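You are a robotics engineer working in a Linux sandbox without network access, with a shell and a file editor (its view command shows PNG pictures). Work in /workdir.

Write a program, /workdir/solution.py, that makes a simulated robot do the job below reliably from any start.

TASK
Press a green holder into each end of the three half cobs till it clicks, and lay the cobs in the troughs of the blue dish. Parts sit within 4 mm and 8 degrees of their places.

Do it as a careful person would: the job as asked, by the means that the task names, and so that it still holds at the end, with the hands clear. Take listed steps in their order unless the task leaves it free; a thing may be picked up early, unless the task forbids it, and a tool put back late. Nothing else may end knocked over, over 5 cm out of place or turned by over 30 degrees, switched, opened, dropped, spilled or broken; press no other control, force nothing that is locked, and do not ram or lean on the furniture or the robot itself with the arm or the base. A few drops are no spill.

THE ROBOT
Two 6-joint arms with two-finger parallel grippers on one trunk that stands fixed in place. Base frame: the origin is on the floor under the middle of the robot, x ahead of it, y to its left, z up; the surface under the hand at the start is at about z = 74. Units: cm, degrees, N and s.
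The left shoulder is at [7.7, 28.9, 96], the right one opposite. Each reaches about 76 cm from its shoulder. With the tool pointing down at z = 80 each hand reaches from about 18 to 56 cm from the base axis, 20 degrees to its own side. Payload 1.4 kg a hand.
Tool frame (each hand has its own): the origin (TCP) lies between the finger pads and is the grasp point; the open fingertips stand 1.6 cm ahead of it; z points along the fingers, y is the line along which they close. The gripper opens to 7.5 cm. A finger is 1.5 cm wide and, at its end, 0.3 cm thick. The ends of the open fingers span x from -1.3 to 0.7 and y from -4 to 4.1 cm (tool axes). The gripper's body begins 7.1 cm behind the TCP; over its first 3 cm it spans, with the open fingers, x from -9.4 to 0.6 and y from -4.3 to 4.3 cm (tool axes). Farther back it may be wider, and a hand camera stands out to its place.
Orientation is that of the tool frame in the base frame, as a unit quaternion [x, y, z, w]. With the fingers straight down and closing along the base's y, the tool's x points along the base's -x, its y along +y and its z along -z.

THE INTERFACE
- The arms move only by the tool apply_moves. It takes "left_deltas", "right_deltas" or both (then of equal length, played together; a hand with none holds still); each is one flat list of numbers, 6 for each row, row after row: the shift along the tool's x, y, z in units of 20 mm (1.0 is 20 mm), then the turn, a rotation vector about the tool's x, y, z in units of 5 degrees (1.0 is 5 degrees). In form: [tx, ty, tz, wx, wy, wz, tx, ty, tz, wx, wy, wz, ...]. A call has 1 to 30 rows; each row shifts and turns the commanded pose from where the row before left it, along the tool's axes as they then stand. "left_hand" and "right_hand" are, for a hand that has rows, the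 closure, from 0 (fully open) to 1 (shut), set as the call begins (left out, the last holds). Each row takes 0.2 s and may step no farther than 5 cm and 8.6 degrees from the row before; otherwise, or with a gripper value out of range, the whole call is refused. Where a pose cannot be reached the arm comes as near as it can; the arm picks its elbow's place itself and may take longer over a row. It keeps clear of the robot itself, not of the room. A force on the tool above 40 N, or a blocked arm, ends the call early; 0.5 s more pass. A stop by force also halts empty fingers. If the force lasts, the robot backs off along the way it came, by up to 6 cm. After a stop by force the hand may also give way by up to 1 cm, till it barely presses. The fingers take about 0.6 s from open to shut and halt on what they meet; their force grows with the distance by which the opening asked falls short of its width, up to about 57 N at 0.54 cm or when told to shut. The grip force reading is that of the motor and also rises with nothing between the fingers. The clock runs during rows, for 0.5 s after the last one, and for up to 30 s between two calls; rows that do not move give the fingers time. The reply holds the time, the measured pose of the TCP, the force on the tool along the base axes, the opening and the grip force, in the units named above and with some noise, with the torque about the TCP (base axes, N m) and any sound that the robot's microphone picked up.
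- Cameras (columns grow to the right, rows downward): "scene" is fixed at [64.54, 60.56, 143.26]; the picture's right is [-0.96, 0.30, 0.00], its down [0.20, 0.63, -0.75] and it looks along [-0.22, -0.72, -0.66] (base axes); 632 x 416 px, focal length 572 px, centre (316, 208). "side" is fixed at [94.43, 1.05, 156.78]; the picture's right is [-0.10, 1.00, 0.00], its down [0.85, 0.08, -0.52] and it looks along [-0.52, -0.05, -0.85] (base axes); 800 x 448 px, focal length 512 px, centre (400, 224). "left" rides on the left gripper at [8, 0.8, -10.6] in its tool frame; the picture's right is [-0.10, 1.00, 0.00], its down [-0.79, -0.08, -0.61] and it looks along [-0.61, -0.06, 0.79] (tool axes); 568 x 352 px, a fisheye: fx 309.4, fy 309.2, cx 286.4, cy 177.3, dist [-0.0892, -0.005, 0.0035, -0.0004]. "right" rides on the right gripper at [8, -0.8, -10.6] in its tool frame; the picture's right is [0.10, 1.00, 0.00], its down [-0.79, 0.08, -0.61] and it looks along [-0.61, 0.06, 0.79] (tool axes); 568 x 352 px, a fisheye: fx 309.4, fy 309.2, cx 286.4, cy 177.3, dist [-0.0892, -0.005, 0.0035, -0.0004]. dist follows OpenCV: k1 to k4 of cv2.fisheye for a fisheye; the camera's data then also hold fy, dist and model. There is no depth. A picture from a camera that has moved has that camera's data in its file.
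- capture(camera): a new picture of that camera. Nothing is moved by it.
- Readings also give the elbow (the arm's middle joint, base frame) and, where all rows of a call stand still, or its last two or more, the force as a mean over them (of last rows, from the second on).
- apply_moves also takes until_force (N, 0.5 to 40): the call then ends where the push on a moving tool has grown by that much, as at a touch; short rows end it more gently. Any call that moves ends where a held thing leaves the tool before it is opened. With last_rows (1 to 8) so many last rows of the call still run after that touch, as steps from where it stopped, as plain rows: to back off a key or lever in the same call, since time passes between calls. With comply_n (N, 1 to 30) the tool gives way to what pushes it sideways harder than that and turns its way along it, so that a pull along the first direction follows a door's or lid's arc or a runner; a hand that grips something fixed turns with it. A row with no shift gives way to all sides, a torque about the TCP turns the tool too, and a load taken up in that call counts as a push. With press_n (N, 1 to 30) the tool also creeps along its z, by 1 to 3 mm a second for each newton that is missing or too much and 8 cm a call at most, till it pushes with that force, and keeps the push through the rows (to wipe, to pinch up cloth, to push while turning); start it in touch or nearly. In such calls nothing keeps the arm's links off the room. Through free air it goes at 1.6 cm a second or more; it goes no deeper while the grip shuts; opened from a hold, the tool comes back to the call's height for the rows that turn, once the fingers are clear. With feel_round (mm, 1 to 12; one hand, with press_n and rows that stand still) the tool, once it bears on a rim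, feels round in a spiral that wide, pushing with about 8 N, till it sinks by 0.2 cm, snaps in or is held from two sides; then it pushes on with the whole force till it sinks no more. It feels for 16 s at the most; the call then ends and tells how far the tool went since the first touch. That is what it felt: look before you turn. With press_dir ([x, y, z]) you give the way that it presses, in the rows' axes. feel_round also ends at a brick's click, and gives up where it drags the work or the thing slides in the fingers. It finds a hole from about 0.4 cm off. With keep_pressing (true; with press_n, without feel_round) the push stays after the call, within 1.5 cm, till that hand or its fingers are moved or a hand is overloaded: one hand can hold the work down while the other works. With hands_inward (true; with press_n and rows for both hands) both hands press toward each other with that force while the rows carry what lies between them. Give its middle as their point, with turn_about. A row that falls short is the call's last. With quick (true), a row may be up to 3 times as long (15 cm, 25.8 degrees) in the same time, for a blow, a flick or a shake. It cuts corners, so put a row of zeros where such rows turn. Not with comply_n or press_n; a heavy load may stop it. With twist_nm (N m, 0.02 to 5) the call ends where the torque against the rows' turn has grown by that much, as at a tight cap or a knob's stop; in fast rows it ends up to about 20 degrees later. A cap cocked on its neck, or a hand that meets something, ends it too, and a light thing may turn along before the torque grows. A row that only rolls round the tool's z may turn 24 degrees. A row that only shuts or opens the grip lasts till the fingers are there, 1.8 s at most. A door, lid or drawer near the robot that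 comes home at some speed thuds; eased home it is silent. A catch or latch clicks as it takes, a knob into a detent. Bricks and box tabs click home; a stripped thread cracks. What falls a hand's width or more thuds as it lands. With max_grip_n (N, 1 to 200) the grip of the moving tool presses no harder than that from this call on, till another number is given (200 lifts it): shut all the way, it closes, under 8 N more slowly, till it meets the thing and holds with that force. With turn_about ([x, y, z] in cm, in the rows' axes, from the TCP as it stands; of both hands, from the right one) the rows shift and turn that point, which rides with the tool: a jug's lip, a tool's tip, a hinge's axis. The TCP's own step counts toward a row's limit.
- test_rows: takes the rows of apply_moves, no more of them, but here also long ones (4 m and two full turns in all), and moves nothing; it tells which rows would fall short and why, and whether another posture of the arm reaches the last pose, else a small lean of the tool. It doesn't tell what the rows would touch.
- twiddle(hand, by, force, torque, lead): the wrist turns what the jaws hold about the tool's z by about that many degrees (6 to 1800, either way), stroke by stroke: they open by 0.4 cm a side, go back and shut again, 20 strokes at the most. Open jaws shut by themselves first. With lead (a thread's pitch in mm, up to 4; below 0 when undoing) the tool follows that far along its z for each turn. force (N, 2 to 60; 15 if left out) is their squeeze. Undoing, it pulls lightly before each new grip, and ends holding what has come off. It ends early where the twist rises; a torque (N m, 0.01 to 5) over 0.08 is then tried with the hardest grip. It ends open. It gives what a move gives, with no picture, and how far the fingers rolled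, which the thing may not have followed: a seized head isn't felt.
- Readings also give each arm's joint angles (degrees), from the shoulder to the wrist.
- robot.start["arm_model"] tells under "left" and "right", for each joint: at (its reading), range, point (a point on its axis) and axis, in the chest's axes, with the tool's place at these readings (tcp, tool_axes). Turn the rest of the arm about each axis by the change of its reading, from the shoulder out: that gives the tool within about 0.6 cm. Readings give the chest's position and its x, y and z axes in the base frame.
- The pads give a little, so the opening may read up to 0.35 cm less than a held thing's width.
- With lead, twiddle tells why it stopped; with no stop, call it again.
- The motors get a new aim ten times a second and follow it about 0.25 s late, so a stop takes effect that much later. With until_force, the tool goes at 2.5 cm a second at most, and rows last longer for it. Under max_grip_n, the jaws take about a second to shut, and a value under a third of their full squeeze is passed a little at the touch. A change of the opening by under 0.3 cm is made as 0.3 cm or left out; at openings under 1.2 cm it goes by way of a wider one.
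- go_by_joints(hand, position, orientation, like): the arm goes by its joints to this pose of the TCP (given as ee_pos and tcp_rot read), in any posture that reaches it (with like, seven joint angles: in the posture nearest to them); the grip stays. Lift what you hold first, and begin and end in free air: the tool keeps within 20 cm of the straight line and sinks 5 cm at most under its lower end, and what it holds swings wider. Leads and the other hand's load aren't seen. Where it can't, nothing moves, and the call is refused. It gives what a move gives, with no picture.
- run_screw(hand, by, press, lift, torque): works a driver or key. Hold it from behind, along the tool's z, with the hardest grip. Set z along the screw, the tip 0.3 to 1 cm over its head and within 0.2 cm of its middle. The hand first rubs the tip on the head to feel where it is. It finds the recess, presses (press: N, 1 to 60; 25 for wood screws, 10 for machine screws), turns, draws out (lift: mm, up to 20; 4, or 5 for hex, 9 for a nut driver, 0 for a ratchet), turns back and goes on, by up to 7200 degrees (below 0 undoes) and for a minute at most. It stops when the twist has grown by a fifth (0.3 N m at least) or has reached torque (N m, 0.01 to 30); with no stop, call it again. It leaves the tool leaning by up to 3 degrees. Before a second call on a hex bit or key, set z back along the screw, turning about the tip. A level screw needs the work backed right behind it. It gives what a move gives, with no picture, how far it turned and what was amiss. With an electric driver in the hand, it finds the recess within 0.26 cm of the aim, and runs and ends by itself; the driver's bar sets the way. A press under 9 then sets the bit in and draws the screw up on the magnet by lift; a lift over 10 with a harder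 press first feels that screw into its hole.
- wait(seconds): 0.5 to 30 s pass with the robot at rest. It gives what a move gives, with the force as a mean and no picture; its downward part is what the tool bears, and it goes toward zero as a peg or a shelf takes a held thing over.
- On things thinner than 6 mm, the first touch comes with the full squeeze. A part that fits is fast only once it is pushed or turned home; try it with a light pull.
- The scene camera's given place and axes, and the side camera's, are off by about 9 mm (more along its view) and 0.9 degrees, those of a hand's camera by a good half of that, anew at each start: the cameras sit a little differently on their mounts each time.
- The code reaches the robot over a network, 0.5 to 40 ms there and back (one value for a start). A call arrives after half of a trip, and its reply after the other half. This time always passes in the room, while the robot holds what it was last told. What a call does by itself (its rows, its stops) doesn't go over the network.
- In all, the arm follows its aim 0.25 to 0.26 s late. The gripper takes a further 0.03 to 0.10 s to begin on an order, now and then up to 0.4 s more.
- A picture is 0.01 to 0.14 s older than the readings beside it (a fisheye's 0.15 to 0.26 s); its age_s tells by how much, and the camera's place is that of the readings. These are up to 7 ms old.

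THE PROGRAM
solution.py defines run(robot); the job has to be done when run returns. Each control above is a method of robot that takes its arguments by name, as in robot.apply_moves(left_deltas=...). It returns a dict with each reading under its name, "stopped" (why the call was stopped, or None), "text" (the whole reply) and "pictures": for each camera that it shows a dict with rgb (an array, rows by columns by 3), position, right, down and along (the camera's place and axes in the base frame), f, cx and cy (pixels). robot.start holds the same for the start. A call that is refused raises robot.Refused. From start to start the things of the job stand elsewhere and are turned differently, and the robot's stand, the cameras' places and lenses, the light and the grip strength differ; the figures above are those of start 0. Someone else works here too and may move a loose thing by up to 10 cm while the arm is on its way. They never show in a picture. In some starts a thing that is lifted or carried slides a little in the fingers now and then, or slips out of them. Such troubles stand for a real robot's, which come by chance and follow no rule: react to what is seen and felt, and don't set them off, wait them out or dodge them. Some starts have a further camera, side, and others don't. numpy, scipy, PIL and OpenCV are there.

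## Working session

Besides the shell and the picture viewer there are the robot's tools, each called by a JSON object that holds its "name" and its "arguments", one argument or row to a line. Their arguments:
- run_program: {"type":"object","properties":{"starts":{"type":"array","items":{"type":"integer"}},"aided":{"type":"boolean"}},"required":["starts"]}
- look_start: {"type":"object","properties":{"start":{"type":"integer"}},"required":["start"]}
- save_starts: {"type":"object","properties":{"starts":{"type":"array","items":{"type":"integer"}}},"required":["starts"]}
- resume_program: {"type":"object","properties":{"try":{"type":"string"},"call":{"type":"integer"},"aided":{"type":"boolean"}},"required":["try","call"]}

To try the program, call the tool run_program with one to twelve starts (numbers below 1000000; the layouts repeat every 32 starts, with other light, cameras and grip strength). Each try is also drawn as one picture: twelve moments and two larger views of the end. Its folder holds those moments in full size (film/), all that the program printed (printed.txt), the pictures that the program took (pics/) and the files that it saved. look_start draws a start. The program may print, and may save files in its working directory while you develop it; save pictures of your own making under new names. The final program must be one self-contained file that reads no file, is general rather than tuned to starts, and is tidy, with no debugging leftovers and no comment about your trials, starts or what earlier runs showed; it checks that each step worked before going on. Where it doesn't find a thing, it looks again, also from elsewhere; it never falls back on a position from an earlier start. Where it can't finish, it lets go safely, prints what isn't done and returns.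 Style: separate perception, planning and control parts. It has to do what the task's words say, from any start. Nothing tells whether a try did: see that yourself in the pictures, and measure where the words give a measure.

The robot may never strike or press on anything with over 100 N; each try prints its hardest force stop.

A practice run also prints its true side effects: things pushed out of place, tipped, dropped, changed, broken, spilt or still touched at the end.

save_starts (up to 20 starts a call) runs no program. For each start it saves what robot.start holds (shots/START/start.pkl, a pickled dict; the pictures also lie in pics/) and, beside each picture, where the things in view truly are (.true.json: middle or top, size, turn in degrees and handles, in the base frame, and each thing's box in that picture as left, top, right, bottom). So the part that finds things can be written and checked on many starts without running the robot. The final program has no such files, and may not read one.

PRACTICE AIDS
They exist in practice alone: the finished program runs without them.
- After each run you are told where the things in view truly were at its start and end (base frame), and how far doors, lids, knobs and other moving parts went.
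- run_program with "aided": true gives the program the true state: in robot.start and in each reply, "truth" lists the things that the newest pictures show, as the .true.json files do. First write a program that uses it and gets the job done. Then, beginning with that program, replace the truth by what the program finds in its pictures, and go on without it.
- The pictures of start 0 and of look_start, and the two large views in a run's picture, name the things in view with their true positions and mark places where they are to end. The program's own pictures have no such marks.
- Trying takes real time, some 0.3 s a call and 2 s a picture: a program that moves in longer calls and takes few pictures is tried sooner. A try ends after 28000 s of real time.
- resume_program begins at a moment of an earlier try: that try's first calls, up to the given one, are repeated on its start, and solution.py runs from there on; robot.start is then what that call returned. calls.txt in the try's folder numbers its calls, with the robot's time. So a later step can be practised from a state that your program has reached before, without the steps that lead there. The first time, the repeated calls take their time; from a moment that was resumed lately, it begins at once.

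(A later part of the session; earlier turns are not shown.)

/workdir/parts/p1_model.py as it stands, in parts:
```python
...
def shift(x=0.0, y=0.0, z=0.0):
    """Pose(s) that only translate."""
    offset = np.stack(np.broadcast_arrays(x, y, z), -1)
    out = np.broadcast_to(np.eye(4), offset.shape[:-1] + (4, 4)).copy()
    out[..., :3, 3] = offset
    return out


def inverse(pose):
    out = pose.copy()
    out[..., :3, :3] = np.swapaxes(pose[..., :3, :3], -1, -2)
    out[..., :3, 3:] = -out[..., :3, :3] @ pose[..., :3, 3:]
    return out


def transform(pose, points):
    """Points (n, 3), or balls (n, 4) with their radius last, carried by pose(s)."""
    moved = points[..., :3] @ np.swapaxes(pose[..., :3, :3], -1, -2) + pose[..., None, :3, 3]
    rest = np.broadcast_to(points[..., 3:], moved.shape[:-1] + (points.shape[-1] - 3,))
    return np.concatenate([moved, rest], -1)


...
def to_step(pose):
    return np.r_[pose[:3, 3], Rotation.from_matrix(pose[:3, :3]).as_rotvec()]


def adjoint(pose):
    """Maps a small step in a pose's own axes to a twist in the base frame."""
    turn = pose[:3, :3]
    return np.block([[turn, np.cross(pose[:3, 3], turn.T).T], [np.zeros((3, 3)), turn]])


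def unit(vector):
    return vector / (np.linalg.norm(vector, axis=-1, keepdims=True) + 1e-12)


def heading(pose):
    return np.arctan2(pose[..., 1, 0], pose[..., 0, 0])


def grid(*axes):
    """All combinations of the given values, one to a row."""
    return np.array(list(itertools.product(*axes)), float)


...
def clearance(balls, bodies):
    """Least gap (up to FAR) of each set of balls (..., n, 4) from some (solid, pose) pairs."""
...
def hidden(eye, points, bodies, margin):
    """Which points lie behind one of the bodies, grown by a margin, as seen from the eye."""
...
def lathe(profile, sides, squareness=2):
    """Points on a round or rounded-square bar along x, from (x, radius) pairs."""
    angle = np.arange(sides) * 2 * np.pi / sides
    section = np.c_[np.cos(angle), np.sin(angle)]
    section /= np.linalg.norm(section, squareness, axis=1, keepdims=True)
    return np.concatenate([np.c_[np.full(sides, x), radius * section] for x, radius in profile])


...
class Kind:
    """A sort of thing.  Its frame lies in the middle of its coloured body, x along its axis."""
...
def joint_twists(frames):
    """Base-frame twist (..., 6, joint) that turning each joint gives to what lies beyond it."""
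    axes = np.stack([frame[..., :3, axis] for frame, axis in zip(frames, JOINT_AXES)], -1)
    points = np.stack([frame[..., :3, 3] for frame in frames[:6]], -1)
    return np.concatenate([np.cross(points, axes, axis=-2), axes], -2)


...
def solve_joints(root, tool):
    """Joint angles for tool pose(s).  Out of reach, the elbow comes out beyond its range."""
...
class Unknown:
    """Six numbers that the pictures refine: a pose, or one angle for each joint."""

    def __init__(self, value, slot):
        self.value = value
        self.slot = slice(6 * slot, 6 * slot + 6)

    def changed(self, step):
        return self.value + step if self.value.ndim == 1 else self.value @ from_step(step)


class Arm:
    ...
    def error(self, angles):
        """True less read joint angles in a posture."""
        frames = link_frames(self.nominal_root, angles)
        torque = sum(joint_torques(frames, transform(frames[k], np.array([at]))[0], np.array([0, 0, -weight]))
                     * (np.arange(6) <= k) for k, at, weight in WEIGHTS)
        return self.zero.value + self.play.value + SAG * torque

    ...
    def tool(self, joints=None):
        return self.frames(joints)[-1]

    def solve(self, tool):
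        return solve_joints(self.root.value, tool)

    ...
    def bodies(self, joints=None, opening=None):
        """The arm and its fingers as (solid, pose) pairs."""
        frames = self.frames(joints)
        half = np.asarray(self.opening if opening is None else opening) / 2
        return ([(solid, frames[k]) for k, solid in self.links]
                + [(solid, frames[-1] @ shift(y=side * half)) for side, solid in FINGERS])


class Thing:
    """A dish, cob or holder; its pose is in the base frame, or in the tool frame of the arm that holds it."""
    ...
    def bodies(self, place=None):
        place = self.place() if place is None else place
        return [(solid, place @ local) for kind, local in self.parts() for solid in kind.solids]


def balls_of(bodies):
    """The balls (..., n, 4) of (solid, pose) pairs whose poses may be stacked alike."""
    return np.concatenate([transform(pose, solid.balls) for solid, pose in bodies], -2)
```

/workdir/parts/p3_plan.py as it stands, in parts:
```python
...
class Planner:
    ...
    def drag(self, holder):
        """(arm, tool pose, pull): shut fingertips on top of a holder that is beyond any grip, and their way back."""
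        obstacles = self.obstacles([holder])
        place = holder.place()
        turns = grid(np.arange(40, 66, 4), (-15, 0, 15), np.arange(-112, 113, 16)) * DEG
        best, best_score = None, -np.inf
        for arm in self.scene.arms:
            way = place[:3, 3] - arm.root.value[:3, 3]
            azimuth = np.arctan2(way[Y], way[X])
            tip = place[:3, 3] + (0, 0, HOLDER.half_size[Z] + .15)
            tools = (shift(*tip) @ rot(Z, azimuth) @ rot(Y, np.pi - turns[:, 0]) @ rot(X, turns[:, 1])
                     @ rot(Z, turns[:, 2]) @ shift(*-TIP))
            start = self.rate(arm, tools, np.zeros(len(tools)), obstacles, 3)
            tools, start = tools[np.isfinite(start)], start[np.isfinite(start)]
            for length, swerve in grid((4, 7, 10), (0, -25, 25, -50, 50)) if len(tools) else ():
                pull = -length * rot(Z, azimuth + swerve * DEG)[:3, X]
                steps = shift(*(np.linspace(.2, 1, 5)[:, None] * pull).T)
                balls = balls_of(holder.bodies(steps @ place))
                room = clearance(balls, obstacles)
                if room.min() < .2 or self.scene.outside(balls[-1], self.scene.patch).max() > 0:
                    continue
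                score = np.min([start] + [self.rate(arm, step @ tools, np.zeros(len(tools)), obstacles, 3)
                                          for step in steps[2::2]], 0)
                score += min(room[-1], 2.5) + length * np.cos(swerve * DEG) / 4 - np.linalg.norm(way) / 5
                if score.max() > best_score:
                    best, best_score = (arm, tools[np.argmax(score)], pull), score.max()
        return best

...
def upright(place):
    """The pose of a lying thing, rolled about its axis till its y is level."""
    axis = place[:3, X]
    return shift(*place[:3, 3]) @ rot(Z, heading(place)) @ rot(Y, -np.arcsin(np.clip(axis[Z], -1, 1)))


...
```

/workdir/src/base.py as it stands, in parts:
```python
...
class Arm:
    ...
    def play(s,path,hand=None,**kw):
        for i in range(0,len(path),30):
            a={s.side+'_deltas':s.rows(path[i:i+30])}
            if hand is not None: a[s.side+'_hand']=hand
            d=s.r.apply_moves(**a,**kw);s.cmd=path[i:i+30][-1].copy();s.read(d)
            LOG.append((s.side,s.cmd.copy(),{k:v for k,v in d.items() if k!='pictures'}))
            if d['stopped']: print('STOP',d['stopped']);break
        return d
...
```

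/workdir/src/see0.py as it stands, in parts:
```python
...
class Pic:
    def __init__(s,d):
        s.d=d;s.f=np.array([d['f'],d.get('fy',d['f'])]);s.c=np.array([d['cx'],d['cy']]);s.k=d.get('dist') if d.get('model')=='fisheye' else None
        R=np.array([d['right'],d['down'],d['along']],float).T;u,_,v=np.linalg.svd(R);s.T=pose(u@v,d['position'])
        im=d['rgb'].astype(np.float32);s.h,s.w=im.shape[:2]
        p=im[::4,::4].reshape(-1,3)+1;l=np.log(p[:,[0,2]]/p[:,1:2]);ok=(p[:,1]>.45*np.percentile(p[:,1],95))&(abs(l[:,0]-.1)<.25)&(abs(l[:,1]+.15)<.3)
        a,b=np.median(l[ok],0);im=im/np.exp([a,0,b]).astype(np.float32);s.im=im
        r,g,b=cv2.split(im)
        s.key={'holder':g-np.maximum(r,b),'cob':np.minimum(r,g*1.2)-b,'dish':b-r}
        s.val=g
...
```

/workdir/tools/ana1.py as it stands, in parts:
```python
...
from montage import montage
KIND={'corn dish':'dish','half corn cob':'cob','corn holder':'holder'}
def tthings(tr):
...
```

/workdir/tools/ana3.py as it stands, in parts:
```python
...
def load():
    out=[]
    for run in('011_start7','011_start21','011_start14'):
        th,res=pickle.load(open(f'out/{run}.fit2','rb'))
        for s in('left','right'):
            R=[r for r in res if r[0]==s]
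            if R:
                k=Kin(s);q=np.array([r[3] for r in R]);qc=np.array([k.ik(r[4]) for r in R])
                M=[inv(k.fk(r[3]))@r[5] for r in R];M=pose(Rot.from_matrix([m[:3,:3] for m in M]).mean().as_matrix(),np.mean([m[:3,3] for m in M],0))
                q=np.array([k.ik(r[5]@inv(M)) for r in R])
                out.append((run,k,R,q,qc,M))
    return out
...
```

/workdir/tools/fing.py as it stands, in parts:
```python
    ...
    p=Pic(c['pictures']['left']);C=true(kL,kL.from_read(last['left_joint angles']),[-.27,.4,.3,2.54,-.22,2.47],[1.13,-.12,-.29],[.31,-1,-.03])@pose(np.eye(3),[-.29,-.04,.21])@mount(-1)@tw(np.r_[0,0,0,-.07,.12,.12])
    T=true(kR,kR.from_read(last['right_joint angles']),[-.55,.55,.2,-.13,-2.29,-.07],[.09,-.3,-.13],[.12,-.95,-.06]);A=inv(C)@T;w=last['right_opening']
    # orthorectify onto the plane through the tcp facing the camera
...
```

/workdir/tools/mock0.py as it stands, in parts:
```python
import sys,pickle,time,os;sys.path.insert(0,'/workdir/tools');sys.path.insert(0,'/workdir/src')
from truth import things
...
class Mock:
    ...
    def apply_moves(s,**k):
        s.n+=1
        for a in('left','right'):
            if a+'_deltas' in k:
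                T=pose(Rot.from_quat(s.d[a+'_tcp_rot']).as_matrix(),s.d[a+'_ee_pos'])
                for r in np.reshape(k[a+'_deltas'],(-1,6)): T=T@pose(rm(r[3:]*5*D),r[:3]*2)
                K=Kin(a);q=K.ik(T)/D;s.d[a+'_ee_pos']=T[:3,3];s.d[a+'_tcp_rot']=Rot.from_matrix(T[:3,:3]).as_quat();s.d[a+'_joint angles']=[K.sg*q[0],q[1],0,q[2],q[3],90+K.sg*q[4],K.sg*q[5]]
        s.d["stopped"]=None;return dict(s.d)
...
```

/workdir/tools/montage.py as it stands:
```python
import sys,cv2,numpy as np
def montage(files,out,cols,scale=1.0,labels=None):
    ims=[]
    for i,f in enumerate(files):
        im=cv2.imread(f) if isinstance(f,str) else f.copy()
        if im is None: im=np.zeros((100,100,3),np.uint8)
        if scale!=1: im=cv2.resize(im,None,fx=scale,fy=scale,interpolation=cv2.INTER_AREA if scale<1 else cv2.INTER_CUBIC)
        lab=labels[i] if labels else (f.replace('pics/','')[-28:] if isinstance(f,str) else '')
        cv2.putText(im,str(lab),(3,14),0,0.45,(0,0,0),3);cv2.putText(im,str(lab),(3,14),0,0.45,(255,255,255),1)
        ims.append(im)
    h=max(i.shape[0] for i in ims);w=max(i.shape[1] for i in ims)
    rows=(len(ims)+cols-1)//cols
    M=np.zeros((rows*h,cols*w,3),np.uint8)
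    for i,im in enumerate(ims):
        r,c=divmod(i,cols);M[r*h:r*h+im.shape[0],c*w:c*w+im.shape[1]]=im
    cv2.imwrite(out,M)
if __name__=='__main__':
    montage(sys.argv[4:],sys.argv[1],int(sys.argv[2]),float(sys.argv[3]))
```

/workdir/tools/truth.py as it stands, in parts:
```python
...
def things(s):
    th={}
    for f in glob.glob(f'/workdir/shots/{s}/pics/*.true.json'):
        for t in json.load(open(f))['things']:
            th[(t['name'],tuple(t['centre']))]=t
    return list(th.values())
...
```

```bash
cd /workdir/parts; cat > p2_see.py <<'E'
# ======================================================================================
# Perception: pictures, and one estimate of the things, the cameras and the arms
# ======================================================================================

FINGERTIP = Kind('fingertip', 0, (), np.r_[grid((-.33, .62), (0, .26), [1.55]), grid((-3.6, .62), (0, .8), [-1.8])], [])
COLOUR_LIMITS = {HOLDER: .1, COB: .3, DISH: .15, FINGERTIP: .8}
LEAFLET_LEAN = 35 * DEG


def spread(lengths, degrees):
    return np.r_[np.broadcast_to(lengths, 3), np.radians(np.broadcast_to(degrees, 3))]


ROOT_SPREAD = spread((1, .4, .4), (.5, 1, .3))
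ZERO_SPREAD = np.radians([.6, .8, .8, 3, 2.5, 2.5])
PLAY_SPREAD = np.radians([.1, .08, .1, .2, .15, .15])
MOUNT_SPREAD = spread((.2, .2, .7), .35)
STAND_SPREAD = spread((.5, .5, 1.2), .7)
LYING_SPREAD = spread((.6, .6, .01), (.05, .05, 7))
PROPPED_SPREAD = spread((.6, .6, .5), (.05, 4, 7))
GRIPPED_SPREAD = spread((.2, .02, .12), (.05, 1.5, .4))
SLIDING_SPREAD = spread((.4, .01, .25), (.01, 5, .1))


def camera_pose(data):
    pose = shift(*data['position'])
    pose[:3, :3] = Rotation.from_matrix(np.array([data['right'], data['down'], data['along']]).T).as_matrix()
    return pose


def sample(image, pixels):
    """Interpolated values of a one-channel image at pixels (..., 2)."""
    flat = pixels.reshape(-1, 2).astype(np.float32)
    rows = np.resize(flat, (len(flat) // 1000 + 1, 1000, 2)) if len(flat) > 1000 else flat[None]
    values = cv2.remap(image, rows, None, cv2.INTER_LINEAR, borderMode=cv2.BORDER_REPLICATE) if len(flat) else flat
    return values.ravel()[:len(flat)].reshape(pixels.shape[:-1])


class Picture:
    """A camera's picture, its lens, and for each kind of thing an image of how much of its colour is there."""

    def __init__(self, camera, data):
        self.camera = camera
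        self.pose = camera_pose(data)
        self.focal = np.array([data['f'], data.get('fy', data['f'])])
        self.centre = np.array([data['cx'], data['cy']])
        self.fisheye = data['dist'] if data.get('model') == 'fisheye' else None
        self.size = np.array(data['rgb'].shape[1::-1])
        self.postures = {}      # arm -> (readings, opening) when it was taken
        self.robot = {}         # arm -> its bodies then
        red, green, blue = cv2.split(self.balanced(np.asarray(data['rgb'], np.float32)))
        self.light = green + 15
        self.colour = {HOLDER: green - np.maximum(red, blue), COB: np.minimum(red, 1.2 * green) - blue,
                       DISH: blue - red, FINGERTIP: np.float32(np.percentile(green, 80)) - green}

    @staticmethod
    def balanced(rgb):
        """The picture with its bright, nearly grey parts made grey."""
        some = rgb[::4, ::4].reshape(-1, 3) + 1
        cast = np.log(some / some[:, 1:2])
        grey = (some[:, 1] > .45 * np.percentile(some[:, 1], 95)) & (abs(cast - (.1, 0, -.15)) < .3).all(1)
        return rgb / np.exp(np.median(cast[grey], 0)).astype(np.float32) if grey.sum() > 200 else rgb

    def project(self, points):
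        """Pixels of points in the camera's frame."""
        if self.fisheye is None:
            return points[..., :2] / np.maximum(points[..., 2:], 1e-3) * self.focal + self.centre
        radius = np.hypot(points[..., X], points[..., Y]) + 1e-9
        angle = np.arctan2(radius, points[..., Z])
        bent = np.where(angle < 1.3, angle * np.polyval([*self.fisheye[::-1], 1], angle ** 2), 9)
        return points[..., :2] * (bent / radius)[..., None] * self.focal + self.centre

    def pixels(self, points):
        return self.project(transform(inverse(self.pose), points))

    def within(self, pixels):
        inside = ((pixels > 4) & (pixels < self.size - 5)).all(-1)
        return inside if self.fisheye is None else inside & (np.linalg.norm(pixels - self.centre, axis=-1) < 285)

    def shows(self, kind, pixels):
        return sample(self.colour[kind], pixels) > COLOUR_LIMITS[kind] * sample(self.light, pixels)

    def contour(self, kind, place):
        """Points round the silhouette of a thing: in its own frame, as pixels, and their outward normals."""
        seen = inverse(self.pose) @ place
        points = transform(seen, kind.outline)
        towards = unit(points.mean(0))
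        depth = points @ towards
        if depth.min() < .3 or towards[Z] < .25:
            return None
        across = unit(np.cross((0, 1, 0), towards))
        flat = np.c_[points @ across, points @ np.cross(towards, across)] / depth[:, None]
        corners = cv2.convexHull(flat.astype(np.float32), returnPoints=False)[:, 0]
        corners = kind.outline[np.r_[corners, corners[0]]]
        sides = np.linalg.norm(np.diff(self.project(transform(seen, corners)), axis=0), axis=1)
        run = np.r_[0, np.cumsum(np.minimum(sides, 400) + 1e-9)]
        count = int(np.clip(run[-1] / 4, 14, 90))
        at = (np.arange(count) + .5) / count * run[-1]
        side = np.searchsorted(run, at) - 1
        along = corners[side + 1] - corners[side]
        local = corners[side] + along * ((at - run[side]) / np.diff(run)[side])[:, None]
        pixels = self.project(transform(seen, local))
        way = unit(self.project(transform(seen, local + 1e-3 * unit(along))) - pixels)
        return local, pixels, np.c_[way[:, 1], -way[:, 0]], run[-1]

    def edges(self, kind, pixels, normals, reach):
        """How far along each normal the kind's colour ends, and whether it does so within reach."""
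        steps = np.arange(-reach - 3, reach + 3.01, .5)
        lines = pixels[:, None] + steps[:, None] * normals[:, None]
        beside = np.c_[normals[:, 1], -normals[:, 0]][:, None]
        colour = sum(sample(self.colour[kind], lines + k * beside) for k in (-1, 0, 1)) / 3
        limit = COLOUR_LIMITS[kind] * sample(self.light, lines)
        inner = (colour[:, :-12] + colour[:, 1:-11] + colour[:, 2:-10]) / 3
        outer = (colour[:, 12:] + colour[:, 11:-1] + colour[:, 10:-2]) / 3
        ends = (inner > limit[:, 1:-11]) & (outer < np.minimum(.45 * inner, limit[:, 11:-1]))
        strength = ends * (colour[:, 4:-8] - colour[:, 8:-4]) * np.exp(-.5 * (steps[6:-6] / reach) ** 2)
        best = strength.argmax(1)
        profile = np.take_along_axis(colour, best[:, None] + np.arange(13), 1)
        fall = np.maximum(-np.diff(profile), 0) ** 2
        offsets = steps[6:-6][best] + fall @ ((np.arange(12) - 5.5) / 2) / (fall.sum(1) + 1e-6)
        return offsets, (strength.max(1) > 0) & self.within(pixels + offsets[:, None] * normals)

    def thin_line(self, points):
        """Contrast, against both of its sides, of a pin that would lie along these points."""
        pixels = self.pixels(points)
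        way = unit(pixels[-1] - pixels[0])
        across = np.array([way[1], -way[0]])
        half = max(2.2, .35 * self.focal[0] / np.linalg.norm(points[0] - self.pose[:3, 3]))
        offsets = np.array([-half, 0, half])[:, None] + np.linspace(-.5, .5, 5) * half
        left, middle, right = sample(self.light, pixels + offsets[..., None, None] * across)
        ridge = (abs(2 * middle - left - right) - abs(left - right)) / (left + right)
        return np.clip(ridge, 0, .3).mean(1).max()


def on_outline(kind, local):
    """Leaves out where a convex outline is untrue: over the dish's notches, and where a fingertip was cut off."""
    if kind is DISH:
        from_trough = abs((local[:, Y] + TROUGH_PITCH / 2) % TROUGH_PITCH - TROUGH_PITCH / 2)
        return (local[:, Z] < 0) | (abs(local[:, X]) < 6) | (from_trough > 2.7)
    return local[:, Z] > -1.2 if kind is FINGERTIP else np.ones(len(local), bool)


class Filter:
    """A Kalman filter over some Unknowns."""

    def __init__(self):
        self.unknowns = []
        self.covariance = np.zeros((0, 0))

    def add(self, value, deviation):
        self.unknowns.append(Unknown(value, len(self.unknowns)))
        self.covariance = np.pad(self.covariance, (0, 6))
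        self.loosen(self.unknowns[-1], deviation)
        return self.unknowns[-1]

    def loosen(self, unknown, deviation, keep=1.0):
        """Adds uncertainty to an unknown, keeping the given share of what was there."""
        self.covariance[unknown.slot] *= keep
        self.covariance[:, unknown.slot] *= keep
        self.covariance[unknown.slot, unknown.slot] += np.diag(deviation ** 2)

    def chain(self, place, slopes, unknown):
        """Appends an unknown pose to a place; slopes give the place's twist for a change of the state."""
        place = place @ unknown.value
        slopes = np.zeros((6, len(self.covariance))) if slopes is None else slopes.copy()
        slopes[:, unknown.slot] += adjoint(place)
        return place, slopes

    def update(self, measure, rounds):
        """Iterated update; measure(round) returns information and pull at the present values."""
        before = [Unknown(unknown.value, k) for k, unknown in enumerate(self.unknowns)]
        step = np.zeros(len(self.covariance))
        for k in range(rounds):
            information, pull = measure(k)
            after = np.linalg.solve(np.eye(len(step)) + self.covariance @ information, self.covariance)
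            step = after @ (pull + information @ step)
            for unknown, old in zip(self.unknowns, before):
                unknown.value = old.changed(step[unknown.slot])
        self.covariance = (after + after.T) / 2

    def save(self):
        return [unknown.value for unknown in self.unknowns], self.covariance.copy()

    def restore(self, saved):
        self.covariance = saved[1].copy()
        for unknown, value in zip(self.unknowns, saved[0]):
            unknown.value = value


class Scene:
    """All that is known of the arms, the cameras, the things and the room."""

    def __init__(self, start):
        self.filter = Filter()
        add = self.filter.add
        self.arms = [Arm(name, add(shift(6, 30 * side, 96), ROOT_SPREAD), add(np.zeros(6), ZERO_SPREAD),
                         add(np.zeros(6), PLAY_SPREAD)) for name, side in (('left', 1), ('right', -1))]
        self.read(start)
        self.seen_at = {arm: arm.readings for arm in self.arms}
        self.nominal_mounts = {arm.name: inverse(read_pose(start, arm)) @ camera_pose(start['pictures'][arm.name])
                               for arm in self.arms}
        self.cameras = {name: add(mount, MOUNT_SPREAD) for name, mount in self.nominal_mounts.items()}
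        self.fixed = [name for name in start['pictures'] if name not in self.cameras]
        self.cameras.update({name: add(camera_pose(start['pictures'][name]), STAND_SPREAD) for name in self.fixed})
        self.missing = [Thing(kind, add(np.eye(4), LYING_SPREAD))
                        for kind in (DISH, COB, HOLDER) for _ in range(kind.count)]
        self.dish = self.missing[0]
        self.things = []
        self.prior = self.filter.covariance.copy()
        self.footprints = np.zeros((0, 2))
        self.patch = self.fence = None
        self.fixtures = []

    def read(self, reply):
        for arm in self.arms:
            arm.readings = solve_joints(arm.nominal_root, read_pose(reply, arm))
            arm.opening = max(float(reply[arm.name + '_opening']), 0.0)

    def picture(self, camera, data):
        picture = Picture(camera, data)
        for arm in self.arms:
            readings = arm.readings
            if arm.name == camera:
                readings = solve_joints(arm.nominal_root, picture.pose @ inverse(self.nominal_mounts[camera]))
            picture.postures[arm] = readings, arm.opening
        self.place_robot(picture)
        return picture

    # ---- the state of the job

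    def other(self, arm):
        return self.arms[arm is self.arms[0]]

    def loose(self, kind):
        return [thing for thing in self.things if thing.kind is kind and thing.arm is None]

    def troughs(self):
        return [self.dish.place() @ trough for trough in TROUGHS]

    def misfit(self, cob):
        """Distance and angle by which a cob lies off the nearest trough."""
        local = min((inverse(trough) @ cob.place() for trough in self.troughs()),
                    key=lambda pose: np.linalg.norm(pose[:3, 3]))
        return np.linalg.norm(local[:3, 3]), np.arccos(min(abs(local[X, X]), 1))

    def is_done(self, cob):
        distance, angle = self.misfit(cob)
        return cob.arm is None and len(cob.holders) == 2 and distance < .3 and angle < 5 * DEG

    def free_troughs(self, cob):
        others = [body for thing in self.things if thing.arm is None and thing not in (cob, self.dish)
                  for body in thing.bodies()]
        return [trough for trough in self.troughs() if clearance(transform(trough, COB.solids[0].balls), others) > 0]

    def put(self, thing, place):
        """Notes that a thing lies at about this place: on the table, or else on the dish."""
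        thing.arm, thing.misses = None, 0
        local = inverse(self.dish.place()) @ place
        on_dish = thing is not self.dish and (abs(local[:2, 3]) < DISH.half_size[:2]).all()
        height = TABLE + thing.kind.half_size[Z] + on_dish * (TROUGHS[0][Z, 3] + DISH.half_size[Z] - COB.half_size[Z])
        roll = inverse(upright(place)) @ place if thing.kind is COB else np.eye(4)
        thing.holders = {end: roll @ seat for end, seat in thing.holders.items()}
        thing.pose.value = shift(*place[:2, 3], height) @ rot(Z, heading(place))
        self.filter.loosen(thing.pose, PROPPED_SPREAD if on_dish else LYING_SPREAD, 0)

    def attach(self, thing, arm):
        """Notes that the arm has shut its fingers on a thing, which centres it between them."""
        held = inverse(arm.tool()) @ thing.place()
        axis, across = unit(held[:3, X] * (1, 0, 1)), np.array([0, np.sign(held[Y, Y]), 0])
        pose = shift(held[X, 3], 0, held[Z, 3])
        pose[:3, :3] = np.c_[axis, across, np.cross(axis, across)]
        thing.pose.value, thing.arm, arm.load = pose, arm, thing
        self.filter.loosen(thing.pose, GRIPPED_SPREAD, 0)

    def detach(self, arm):
        thing, arm.load = arm.load, None
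        self.put(thing, thing.place())
        return thing

    def lose(self, thing):
        if thing.arm:
            self.detach(thing.arm)
        self.things.remove(thing)
        self.missing.append(thing)

    # ---- refining it by a picture

    def place_robot(self, picture):
        """Puts camera and arms where they were for a picture; returns (place, slopes) of the camera and the tools."""
        tools = {}
        for arm, (readings, opening) in picture.postures.items():
            joints = readings + arm.error(readings)
            frames = arm.frames(joints)
            slopes = np.zeros((6, len(self.filter.covariance)))
            slopes[:, arm.root.slot] = adjoint(arm.root.value)
            slopes[:, arm.zero.slot] = slopes[:, arm.play.slot] = joint_twists(frames)
            tools[arm.name] = frames[-1], slopes
            picture.robot[arm] = arm.bodies(joints, opening)
        camera = self.filter.chain(*tools.get(picture.camera, (np.eye(4), None)), self.cameras[picture.camera])
        picture.pose = camera[0]
        return camera, tools

    def marks(self, picture, tools):
        """What a picture may show: (thing, kind, place, slopes, bodies that may hide it)."""
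        placed = {thing: self.filter.chain(*(tools[thing.arm.name] if thing.arm else (np.eye(4), None)), thing.pose)
                  for thing in self.things}
        parts = [(thing, kind, placed[thing][0] @ local) for thing in self.things for kind, local in thing.parts()]
        for part in parts:
            thing, kind, place = part
            own = thing.arm if thing.arm and thing.arm.name == picture.camera else None
            screen = [body for arm, bodies in picture.robot.items() if arm is not own for body in bodies]
            screen += [(solid, other[2]) for other in parts if other is not part and other[1] is not DISH
                       for solid in other[1].solids[:1]]
            yield thing, kind, place, placed[thing][1], screen
        for arm, (_, opening) in picture.postures.items():
            if arm.name == picture.camera and not arm.load and opening > 2.5:
                for side in (-1, 1):
                    place = tools[arm.name][0] @ shift(y=side * opening / 2) @ np.diag([1., side, 1, 1])
                    yield None, FINGERTIP, place, tools[arm.name][1], []

    def trace(self, picture, kind, place, slopes, screen, shrink):
        """Finds a thing's edges near its expected outline.

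        Returns the slopes and offsets of the edges found, how many could be seen, and the reach of the search.
        """
        contour = picture.contour(kind, place)
        if contour is None:
            return None
        local, pixels, normals, length = contour
        points = transform(place, local)
        visible = picture.within(pixels) & on_outline(kind, local)
        if visible.sum() >= 4:
            visible[visible] = ~hidden(picture.pose[:3, 3], points[visible], screen, .12 if shrink < .3 else .3)
        if visible.sum() < 4:
            return None
        points, pixels, normals = points[visible], pixels[visible], normals[visible]
        gradient = ((picture.pixels(points[:, None] + 1e-3 * np.eye(3)) - pixels[:, None]) * normals[:, None]).sum(-1)
        rows = np.c_[gradient, np.cross(points, gradient)] * 1e3 @ slopes
        doubt = np.sqrt(((rows @ self.filter.covariance) * rows).sum(1).max())
        reach = max(3, round(shrink * min(3 * doubt, .1 * length, 40)))
        offsets, found = picture.edges(kind, pixels, normals, reach)
        return rows[found], offsets[found], len(points), reach

    def observe(self, picture):
        """Refines everything by a picture, and notes which things it confirms."""
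        for arm, (readings, _) in picture.postures.items():
            keep = np.exp(-np.linalg.norm(readings - self.seen_at[arm]) / .5)
            arm.play.value = arm.play.value * keep
            self.filter.loosen(arm.play, PLAY_SPREAD * np.sqrt(1.01 - keep ** 2), keep)
            self.seen_at[arm] = readings
        shrinking = (1, 1, .5, .25, .1, 0)
        tally, doubted = {}, set()

        def measure(k):
            (_, camera_slopes), tools = self.place_robot(picture)
            information, pull = np.zeros_like(self.filter.covariance), np.zeros(len(self.filter.covariance))
            tally.clear()
            for thing, kind, place, slopes, screen in self.marks(picture, tools):
                traced = self.trace(picture, kind, place, slopes - camera_slopes, screen, shrinking[k])
                if traced is None:
                    continue
                rows, offsets, visible, reach = traced
                tally[thing] = tally.get(thing, 0) + np.array([(abs(offsets) < 1.5).sum(), visible])
                if thing not in doubted and len(offsets) >= 4:
                    scale = reach / 4
                    weights = 1 / ((scale ** 2 + offsets ** 2) * .3 * max(1, len(offsets) / 12))
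                    # Blur and light make a whole outline look a little larger or smaller than it is.
                    weights = np.diag(weights) - np.outer(weights, weights) / (weights.sum() + 1 / .3 ** 2)
                    information += rows.T @ weights @ rows
                    pull += rows.T @ weights @ offsets
            return information, pull

        saved = self.filter.save()
        for _ in range(2):
            self.filter.restore(saved)
            self.filter.update(measure, len(shrinking))
            wrong = {thing for thing, (matched, visible) in tally.items() if matched < .4 * visible and thing}
            if wrong <= doubted:
                break
            doubted |= wrong
        self.place_robot(picture)
        for thing in self.things:
            matched, visible = tally.get(thing, (0, 0))
            thing.match = matched / visible if visible >= 8 else np.nan
            if thing.match > .55:
                thing.misses = 0
                if thing.kind is HOLDER and thing.arm is None:
                    self.find_pin(picture, thing)
            elif thing.match < .3:
                thing.misses += 1

    def find_pin(self, picture, holder):
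        """Weighs on which end of a holder the picture shows the pin, and turns the holder round if need be."""
        screen = [body for bodies in picture.robot.values() for body in bodies] + [(HOLDER.solids[0], holder.place())]
        screen += [body for thing in self.things if thing is not holder and thing.kind is not DISH
                   for body in thing.bodies()]
        contrast = {}
        for end in (-1, 1):
            points = transform(holder.place(), grid(end * np.linspace(2.2, 3.6, 9), [0], [0]))
            pixels = picture.pixels(points)
            if (picture.within(pixels).all() and np.linalg.norm(pixels[-1] - pixels[0]) > 5
                    and not hidden(picture.pose[:3, 3], points, screen, .15).any()):
                contrast[end] = picture.thin_line(points)
        holder.pin_votes += sum(end * (value - .04) for end, value in contrast.items())
        if holder.pin_votes < 0:
            holder.pin_votes *= -1
            holder.pose.value = holder.pose.value @ rot(Z, np.pi)
            self.filter.loosen(holder.pose, spread((.15, .15, .01), (.05, .05, 3)), 0)

    # ---- finding things

    def colour_share(self, kind, pictures, points):
        """For each point, the share of the pictures that could show it which have the kind's colour there."""
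        coloured, views = np.zeros(len(points)), np.zeros(len(points))
        known = [body for thing in self.things if thing.kind is not DISH and thing.arm is None
                 for body in thing.bodies()]
        for picture in pictures:
            pixels = picture.pixels(points)
            seen = np.flatnonzero(picture.within(pixels))
            screen = known + [body for bodies in picture.robot.values() for body in bodies]
            seen = seen[~hidden(picture.pose[:3, 3], points[seen], screen, .3)]
            views[seen] += 1
            coloured[seen] += picture.shows(kind, pixels[seen])
        return coloured / (views + .2)

    def search(self, kind, pictures):
        """Poses on the table, best first, at which the pictures agree on something of the kind's colour and size."""
        cell = .5 if kind is DISH else .3
        middle, half = ((45, 0), 80) if kind is DISH else (self.dish.place()[:2, 3], 45)
        xs, ys = (np.arange(centre - half, centre + half, cell) for centre in middle)
        points = np.stack(np.broadcast_arrays(xs[:, None], ys, TABLE + kind.half_size[Z]), -1)
        share = self.colour_share(kind, pictures, points.reshape(-1, 3)).reshape(points.shape[:2]).astype(np.float32)
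        size, rim = np.array(kind.half_size[:2]), .3 * kind.half_size[Y] + .5
        steps = np.arange(1, (np.linalg.norm(size) + rim) / cell + 2) * cell
        steps = np.r_[-steps[::-1], 0, steps]
        turns = np.arange(0, 180, 6) * DEG
        scores = []
        for turn in turns:
            local = np.stack(np.meshgrid(steps, steps, indexing='ij'), -1) @ rot(Z, turn)[:2, :2]
            beyond = (abs(local) - size).max(-1)
            inside, around = beyond < -.2, (beyond > .3) & (beyond < rim + .3)
            scores.append(cv2.filter2D(share, -1, inside / inside.sum() - around / around.sum()))
        score, turn = np.max(scores, 0), turns[np.argmax(scores, 0)]
        poses = []
        for _ in range(kind.count + 3):
            best = np.unravel_index(score.argmax(), score.shape)
            if score[best] < .35:
                break
            poses.append(shift(*points[best]) @ rot(Z, turn[best]))
            local = transform(inverse(poses[-1]), points)[..., :2]
            score[(abs(local) < size + .8 * size.min()).all(-1)] = 0
        return poses

    def find(self, kind, pictures):
        """Looks for the missing things of a kind in pictures, and takes up those that it finds."""
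        wanted = [thing for thing in self.missing if thing.kind is kind]
        for place in self.search(kind, pictures)[:len(wanted)] if wanted else ():
            thing = min(wanted, key=lambda thing: np.linalg.norm(thing.place()[:3, 3] - place[:3, 3]))
            if kind is COB and len(thing.holders) == 1:
                handle = transform(*thing.holders.values(), grid((-1, 0, 1), [0], [0]))
                place = max((place, place @ rot(Z, np.pi)),
                            key=lambda pose: self.colour_share(HOLDER, pictures, transform(pose, handle)).sum())
            self.put(thing, place)
            thing.pin_votes = 0.0
            wanted.remove(thing)
            self.missing.remove(thing)
            self.things.append(thing)

    def confirm(self, pictures):
        """Refines everything by the pictures and drops the lying things that they do not bear out."""
        matches = []
        for picture in pictures:
            self.observe(picture)
            matches.append([thing.match for thing in self.things])
        for thing, values in zip(list(self.things), np.transpose(matches)):
            if thing.arm is None and (values > .55).sum() < (values < .3).sum():
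                self.lose(thing)

    def start_over(self):
        """Keeps the present values as a first guess but forgets how sure they were."""
        self.filter.covariance = self.prior.copy()

    # ---- the room

    @staticmethod
    def outside(points, region):
        """How far points lie outside a convex region of the floor plan; negative inside."""
        return (points[..., :2] @ region[:, :2].T + region[:, 2]).max(-1)

    def patch_points(self, step):
        low, high = self.footprints.min(0), self.footprints.max(0)
        points = grid(np.arange(low[X], high[X], step), np.arange(low[Y], high[Y], step))
        return points[self.outside(points, self.patch) < -2]

    def map_patch(self):
        """The table surely spans the places where things have lain; the arms stay near that patch and the robot."""
        lying = balls_of([body for thing in self.things if thing.arm is None for body in thing.bodies()])
        rim = lathe([(0, 1)], 8)[:, 1:]
        points = np.r_[self.footprints, (lying[:, None, :2] + rim * lying[:, None, 3:]).reshape(-1, 2)]
        hull = ConvexHull(points)
        self.footprints, self.patch = points[hull.vertices], hull.equations
        around = (self.footprints[:, None] + 13 * rim).reshape(-1, 2)
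        self.fence = ConvexHull(np.r_[around, grid((-25, 40), (-52, 52))]).equations

    def find_leaflet(self, pictures):
        """Walls off the leaflet that leans back behind the dish, at the plane on which the pictures agree best."""
        dish = self.dish.place()
        away = 0 if dish[:2, Y] @ dish[:2, 3] > 0 else np.pi
        base = shift(*dish[:2, 3], TABLE) @ rot(Z, heading(dish) + away)
        options = grid(np.arange(11.5, 21, .5), np.arange(-14, 15, 2) * DEG)
        feet = base @ shift(y=options[:, 0]) @ rot(Z, options[:, 1])
        sheet = transform(feet @ rot(X, -LEAFLET_LEAN), grid(np.arange(-17, 17, .8), [0], np.arange(2, 22, .8)))
        middle = sheet[len(sheet) // 2]
        total, squares, views = np.zeros((3,) + sheet.shape[:2])
        for picture in pictures:
            screen = [body for bodies in picture.robot.values() for body in bodies]
            seen = picture.within(picture.pixels(middle)) & ~hidden(picture.pose[:3, 3], middle, screen, 1)
            ink = cv2.GaussianBlur(np.log(picture.light), None, 1.5)
            ink = sample(ink - cv2.GaussianBlur(ink, None, 12), picture.pixels(sheet[:, seen])).clip(-.3, .3)
            total[:, seen] += ink
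            squares[:, seen] += ink ** 2
            views[:, seen] += 1
        agreement = (total ** 2 - squares).sum(1) / ((squares * (views - 1)).sum(1) + 1e-6)
        foot = feet[agreement.argmax()] if agreement.max() > .25 else base @ shift(y=options[0, 0])
        lying = transform(inverse(foot), balls_of([body for thing in self.things for body in thing.bodies()]))
        self.fixtures = []
        for span in ((-80, -18), (-18, 18), (18, 80)):
            before = lying[(lying[:, X] > span[0] - 2) & (lying[:, X] < span[1] + 2)]
            back = (before[:, Y] + before[:, 3]).max(initial=-1.5) + 1
            self.fixtures.append((box(span, (0, 60), (-40, 36)), foot @ shift(y=back) @ rot(X, -LEAFLET_LEAN)))


def read_pose(reply, arm):
    """The tool's pose as the robot reports it."""
    pose = shift(*reply[arm.name + '_ee_pos'])
    pose[:3, :3] = Rotation.from_quat(reply[arm.name + '_tcp_rot']).as_matrix()
    return pose


E
cd /workdir; cat > tools/lib.py <<'E'
import sys,pickle,time,json,glob,os
sys.path.insert(0,'/workdir/tools')
def load(parts=('p1_model','p2_see','p3_plan'),g=None):
    for p in parts:
        f=f'/workdir/parts/{p}.py';exec(compile(open(f).read(),f,'exec'),g)
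load(g=globals())
np.set_printoptions(precision=2,suppress=True,linewidth=200)
from montage import montage
KIND={'corn dish':DISH,'half corn cob':COB,'corn holder':HOLDER}
def true_things(tr):
    out=[]
    for t in tr:
        if t['name'] in KIND:
            k=KIND[t['name']];T=shift(*t['centre'])@rot(Z,(t['yaw']+180*(k is HOLDER))*DEG)
            out.append((k,T@shift(-1.1) if k is HOLDER else T))
    return out
def compare(sc,tr):
    tt=true_things(tr);A=[];B=[]
    for t in sc.things:
        T=min((T for k,T in tt if k is t.kind),key=lambda T:np.linalg.norm((T-t.place())[:3,3]));A.append(t.place());B.append(T)
    A,B=np.array(A),np.array(B);a,b=A[:,:2,3],B[:,:2,3];ca,cb=a.mean(0),b.mean(0);za=(a-ca)@[1,1j];zb=(b-cb)@[1,1j];th=np.angle((zb*za.conj()).sum())
    e=abs(za*np.exp(1j*th)-zb);per=np.array([360 if t.kind is HOLDER else 180 for t in sc.things]);dy=((heading(B)-heading(A)-th)/DEG+per/2)%per-per/2
    return cb-ca,th/DEG,e,dy
def draw(sc,p,rgb,S=2):
    im=cv2.resize(np.ascontiguousarray((255*(rgb[...,::-1]/255.)**.75).astype(np.uint8)),None,fx=S,fy=S,interpolation=cv2.INTER_CUBIC)
    _,tools=sc.place_robot(p)
    for thing,kind,place,slopes,screen in sc.marks(p,tools):
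        c=p.contour(kind,place)
        if c is None: continue
        local,u,n,_=c;vis=p.within(u)&on_outline(kind,local)&~hidden(p.pose[:3,3],transform(place,local),screen,.12);off,ok=p.edges(kind,u,n,3)
        for a,v,o,k in zip(u,vis,off,ok):
            if v: cv2.circle(im,tuple(((a+.5)*S-.5).round().astype(int)),1,(255,0,255) if k and abs(o)<1.5 else (0,0,255),-1)
        if kind is HOLDER: cv2.drawMarker(im,tuple(((p.pixels(transform(place,np.array([[PIN_TIP,0,0]])))[0]+.5)*S-.5).clip(-9,9999).round().astype(int)),(255,255,0),0,7)
    return im
E
cat > tools/t_survey.py <<'E'
from lib import *
for run in('011_start7','011_start21','011_start14'):
    caps,tr=pickle.load(open(f'/workdir/runs/{run}/caps.pkl','rb'));st=pickle.load(open(f'/workdir/shots/{run[9:]}/start.pkl','rb'))
    t0=time.time();sc=Scene(st);pics=[]
    use=caps[:2]+(caps[2:9]+caps[26:33] if len(caps)==50 else caps[2:10])
    for c in use:
        sc.read(c[1] or caps[2][1])
        if c[1] is None: sc.arms[0].readings=solve_joints(sc.arms[0].nominal_root,shift(34,34,100)@rot(Z,10*DEG)@rot(Y,np.pi))
        p=sc.picture(c[0],c[2]['pictures'][c[0]]);p.rgb=c[2]['pictures'][c[0]]['rgb'];pics.append(p)
    sc.find(DISH,pics[:2]);print(run,'dish',sc.dish.place()[:3,3],time.time()-t0)
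    m=[]
    for p in pics: sc.observe(p);m.append(sc.dish.match)
    print(np.array(m),time.time()-t0)
    sc.find(COB,pics);sc.find(HOLDER,pics);print(len(sc.things),*compare(sc,tr),time.time()-t0)
    sc.start_over();sc.confirm(pics);print(len(sc.things),*compare(sc,tr),time.time()-t0);print('votes',np.array([t.pin_votes for t in sc.things]))
    sc.map_patch();sc.find_leaflet(pics);L=[t for t in tr if t['name']=='leaflet'][0];F=shift(*L['centre'][:2],74)@rot(Z,L['yaw']*DEG)@shift(y=-9.65)
    print('leaflet',[to_step(inverse(F)@f[1]@rot(X,LEAFLET_LEAN))[[1,5]]/[1,DEG] for f in sc.fixtures],time.time()-t0)
    for a in sc.arms: print(a.name,to_step(inverse(a.nominal_root)@a.root.value)/[1,1,1,DEG,DEG,DEG],a.zero.value/DEG,to_step(inverse(sc.nominal_mounts[a.name])@sc.cameras[a.name].value)/[1,1,1,DEG,DEG,DEG])
    if run=='011_start7': montage([draw(sc,p,p.rgb) for p in (pics[8],pics[-1])],'/workdir/out/a.png',1)
E
cd tools; timeout 300 python3 t_survey.py
```

```text
011_start7 dish [53.   -1.   75.05] 0.3699462413787842
[0.96 0.72 0.98 0.95 0.94 1.   1.   1.   1.   1.   0.89 0.94 0.96 0.88 1.   0.88] 0.8092093467712402
10 [ 0.44 -0.45] -0.07296863670391217 [0.07 0.24 0.07 0.33 0.21 0.2  0.09 0.05 0.15 0.42] [  -0.04    0.07   -3.93   -2.93 -178.93   -0.93 -179.93    0.07   -2.93   11.07] 2.778151512145996
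10 [ 0.53 -0.38] -0.10220744917805379 [0.03 0.03 0.02 0.04 0.01 0.06 0.07 0.06 0.05 0.01] [ 0.08 -0.13 -0.31  0.04 -0.28  0.2  -0.02 -0.12  0.74 -0.35] 4.429494857788086
votes [0.   0.   0.   0.   1.02 1.37 0.12 1.49 0.54 0.28]
leaflet [array([-2.47,  0.02]), array([-2.14,  0.02]), array([-2.47,  0.02])] 4.649036169052124
left [ 0.44  0.15 -0.22  0.51 -0.81 -0.  ] [-0.    0.09  0.18  2.56 -0.25  2.78] [-0.15  0.17  0.43  0.06  0.15 -0.1 ]
right [-0.36 -0.14 -0.21  0.4  -0.87 -0.08] [-0.33  0.41  0.1   0.15 -2.12 -0.14] [ 0.07  0.03  0.58 -0.23 -0.06  0.1 ]
011_start21 dish [52.   -3.   75.05] 0.269848108291626
[1.   1.   1.   1.   0.91 1.   1.   1.   1.   0.96 0.98 1.   0.92 1.   1.   0.86] 0.7291784286499023
10 [0.61 0.8 ] -4.0594264786352925 [ 1.02  2.12  2.62 12.89  2.02  1.21  1.74  1.61  1.6   2.08] [   4.26    6.06    1.06  -23.94  177.06    0.06 -176.94    4.06   -6.94   12.06] 2.448397159576416
9 [ 0.06 -0.52] -0.19425240193648052 [0.03 0.03 0.04 0.08 0.06 0.02 0.04 0.07 0.04] [ 0.38 -0.39 -0.05 -0.57 -0.52 -0.51 -0.31  0.27 -0.09] 4.620260000228882
votes [0.   0.   0.   0.93 1.32 0.68 0.35 1.65 0.29]
leaflet [array([-1.46,  0.81]), array([-1.46,  0.81]), array([-1.46,  0.81])] 4.8375327587127686
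left [ 0.3   0.04  0.01  0.21 -0.77 -0.02] [-0.09 -0.23  0.94  0.38 -1.46 -0.51] [-0.1   0.16  0.99 -0.38  0.02  0.15]
right [ 1.12  0.04 -0.14  0.2  -0.81 -0.03] [-0.09  0.37  0.48  2.06 -1.79  0.25] [ 0.3  -0.08 -0.38  0.06  0.    0.28]
011_start14 dish [49.   36.5  75.05] 0.2128605842590332
[1.   1.   1.   1.   0.97 0.97 1.   1.   1.   1.  ] 0.4874265193939209
10 [ 0.65 -0.57] -0.26250861182117324 [0.22 0.36 0.4  0.43 0.12 0.13 0.3  0.19 0.07 0.23] [   0.11    2.26    1.26    0.26  176.26   -1.74 -175.74  176.26    8.26    8.26] 1.5802667140960693
10 [ 0.66 -0.45] -0.22216295259214294 [0.07 0.09 0.13 0.16 0.11 0.12 0.08 0.14 0.12 0.02] [ 0.32  0.36 -0.2   0.03  0.36 -0.39  0.53  0.1   0.69 -0.18] 2.4066412448883057
votes [0.   0.   0.   0.   0.52 1.09 0.19 0.33 0.49 0.1 ]Traceback (most recent call last):
  File "/workdir/tools/t_survey.py", line 16, in <module>
    sc.map_patch();sc.find_leaflet(pics);L=[t for t in tr if t['name']=='leaflet'][0];F=shift(*L['centre'][:2],74)@rot(Z,L['yaw']*DEG)@shift(y=-9.65)
                                           ~~~~~~~~~~~~~~~~~~~~~~~~~~~~~~~~~~~~~~~^^^
IndexError: list index out of range
```

```bash
cd /workdir/tools; python3 - <<'E'
s=open('t_survey.py').read()
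s=s.replace("L=[t for t in tr if t['name']=='leaflet'][0];F=","L=([t for t in tr if t['name']=='leaflet']+[dict(centre=[70,38],yaw=-90)])[0];F=")
open('t_survey.py','w').write(s)
E
cat > /tmp/t2.py <<'E'
import sys;sys.path.insert(0,'/workdir/tools')
s=open('/workdir/tools/t_survey.py').read()
s=s.replace("    print('leaflet'","""    import lib
    for lean in(24,27,30,33,36):
        lib.LEAFLET_LEAN=lean*DEG;sc.find_leaflet(pics);print(lean,lib.AG,to_step(inverse(F)@lib.FT)[[1,5]]/[1,DEG])
    print('leaflet'""")
import lib
src=open('/workdir/parts/p2_see.py').read().replace("        lying = transform(inverse(foot)","        globals().update(AG=agreement.max(),FT=foot)\n        lying = transform(inverse(foot)").replace("            poses.append(shift","            print(kind.name,round(float(score[best]),2),end='; ')\n            poses.append(shift")
exec(src,lib.__dict__);exec(s)
E
timeout 300 python3 /tmp/t2.py | grep -E "^[0-9]{2} 0|dish|cob"
```

```text
dish 0.75; dish 0.6; 011_start7 dish [53.   -1.   75.05] 0.3689892292022705
cob 0.85; cob 0.82; cob 0.74; cob 0.65; cob 0.57; cob 0.54; holder 0.93; holder 0.91; holder 0.86; holder 0.84; holder 0.82; holder 0.81; holder 0.41; 10 [ 0.44 -0.45] -0.07296863670391217 [0.07 0.24 0.07 0.33 0.21 0.2  0.09 0.05 0.15 0.42] [  -0.04    0.07   -3.93   -2.93 -178.93   -0.93 -179.93    0.07   -2.93   11.07] 2.826470136642456
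24 0.6887819934353875 [0.51 0.02]
27 0.7831610799544706 [0.01 0.02]
30 0.8294009963375516 [-0.98  0.02]
33 0.823888804854 [-1.47  0.02]
36 0.7456486661010353 [-1.97  0.02]
dish 0.85; 011_start21 dish [52.   -3.   75.05] 0.25568175315856934
cob 0.81; cob 0.8; cob 0.57; cob 0.56; cob 0.55; cob 0.53; holder 0.91; holder 0.91; holder 0.86; holder 0.85; holder 0.84; holder 0.77; holder 0.36; 10 [0.61 0.8 ] -4.0594264786352925 [ 1.02  2.12  2.62 12.89  2.02  1.21  1.74  1.61  1.6   2.08] [   4.26    6.06    1.06  -23.94  177.06    0.06 -176.94    4.06   -6.94   12.06] 2.3956668376922607
24 0.7129336013482788 [ 1.04 -1.19]
27 0.8112968702541552 [0.54 0.81]
30 0.8765538464453558 [0.04 0.81]
33 0.8420476320351955 [-0.96  0.81]
36 0.7715756487451554 [-1.46  0.81]
dish 0.75; 011_start14 dish [49.   36.5  75.05] 0.21784138679504395
cob 0.8; cob 0.77; cob 0.68; cob 0.55; cob 0.51; cob 0.5; holder 0.9; holder 0.88; holder 0.86; holder 0.84; holder 0.83; holder 0.83; holder 0.42; holder 0.38; 10 [ 0.65 -0.57] -0.26250861182117324 [0.22 0.36 0.4  0.43 0.12 0.13 0.3  0.19 0.07 0.23] [   0.11    2.26    1.26    0.26  176.26   -1.74 -175.74  176.26    8.26    8.26] 1.5653018951416016
24 0.6679674341099717 [ 3.54 -2.1 ]
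27 0.7724711409500236 [ 3.04 -2.1 ]
30 0.8710366458990286 [ 2.04 -0.1 ]
33 0.8056436103911834 [ 1.55 -0.1 ]
36 0.7012251733519438 [0.55 1.9 ]
```

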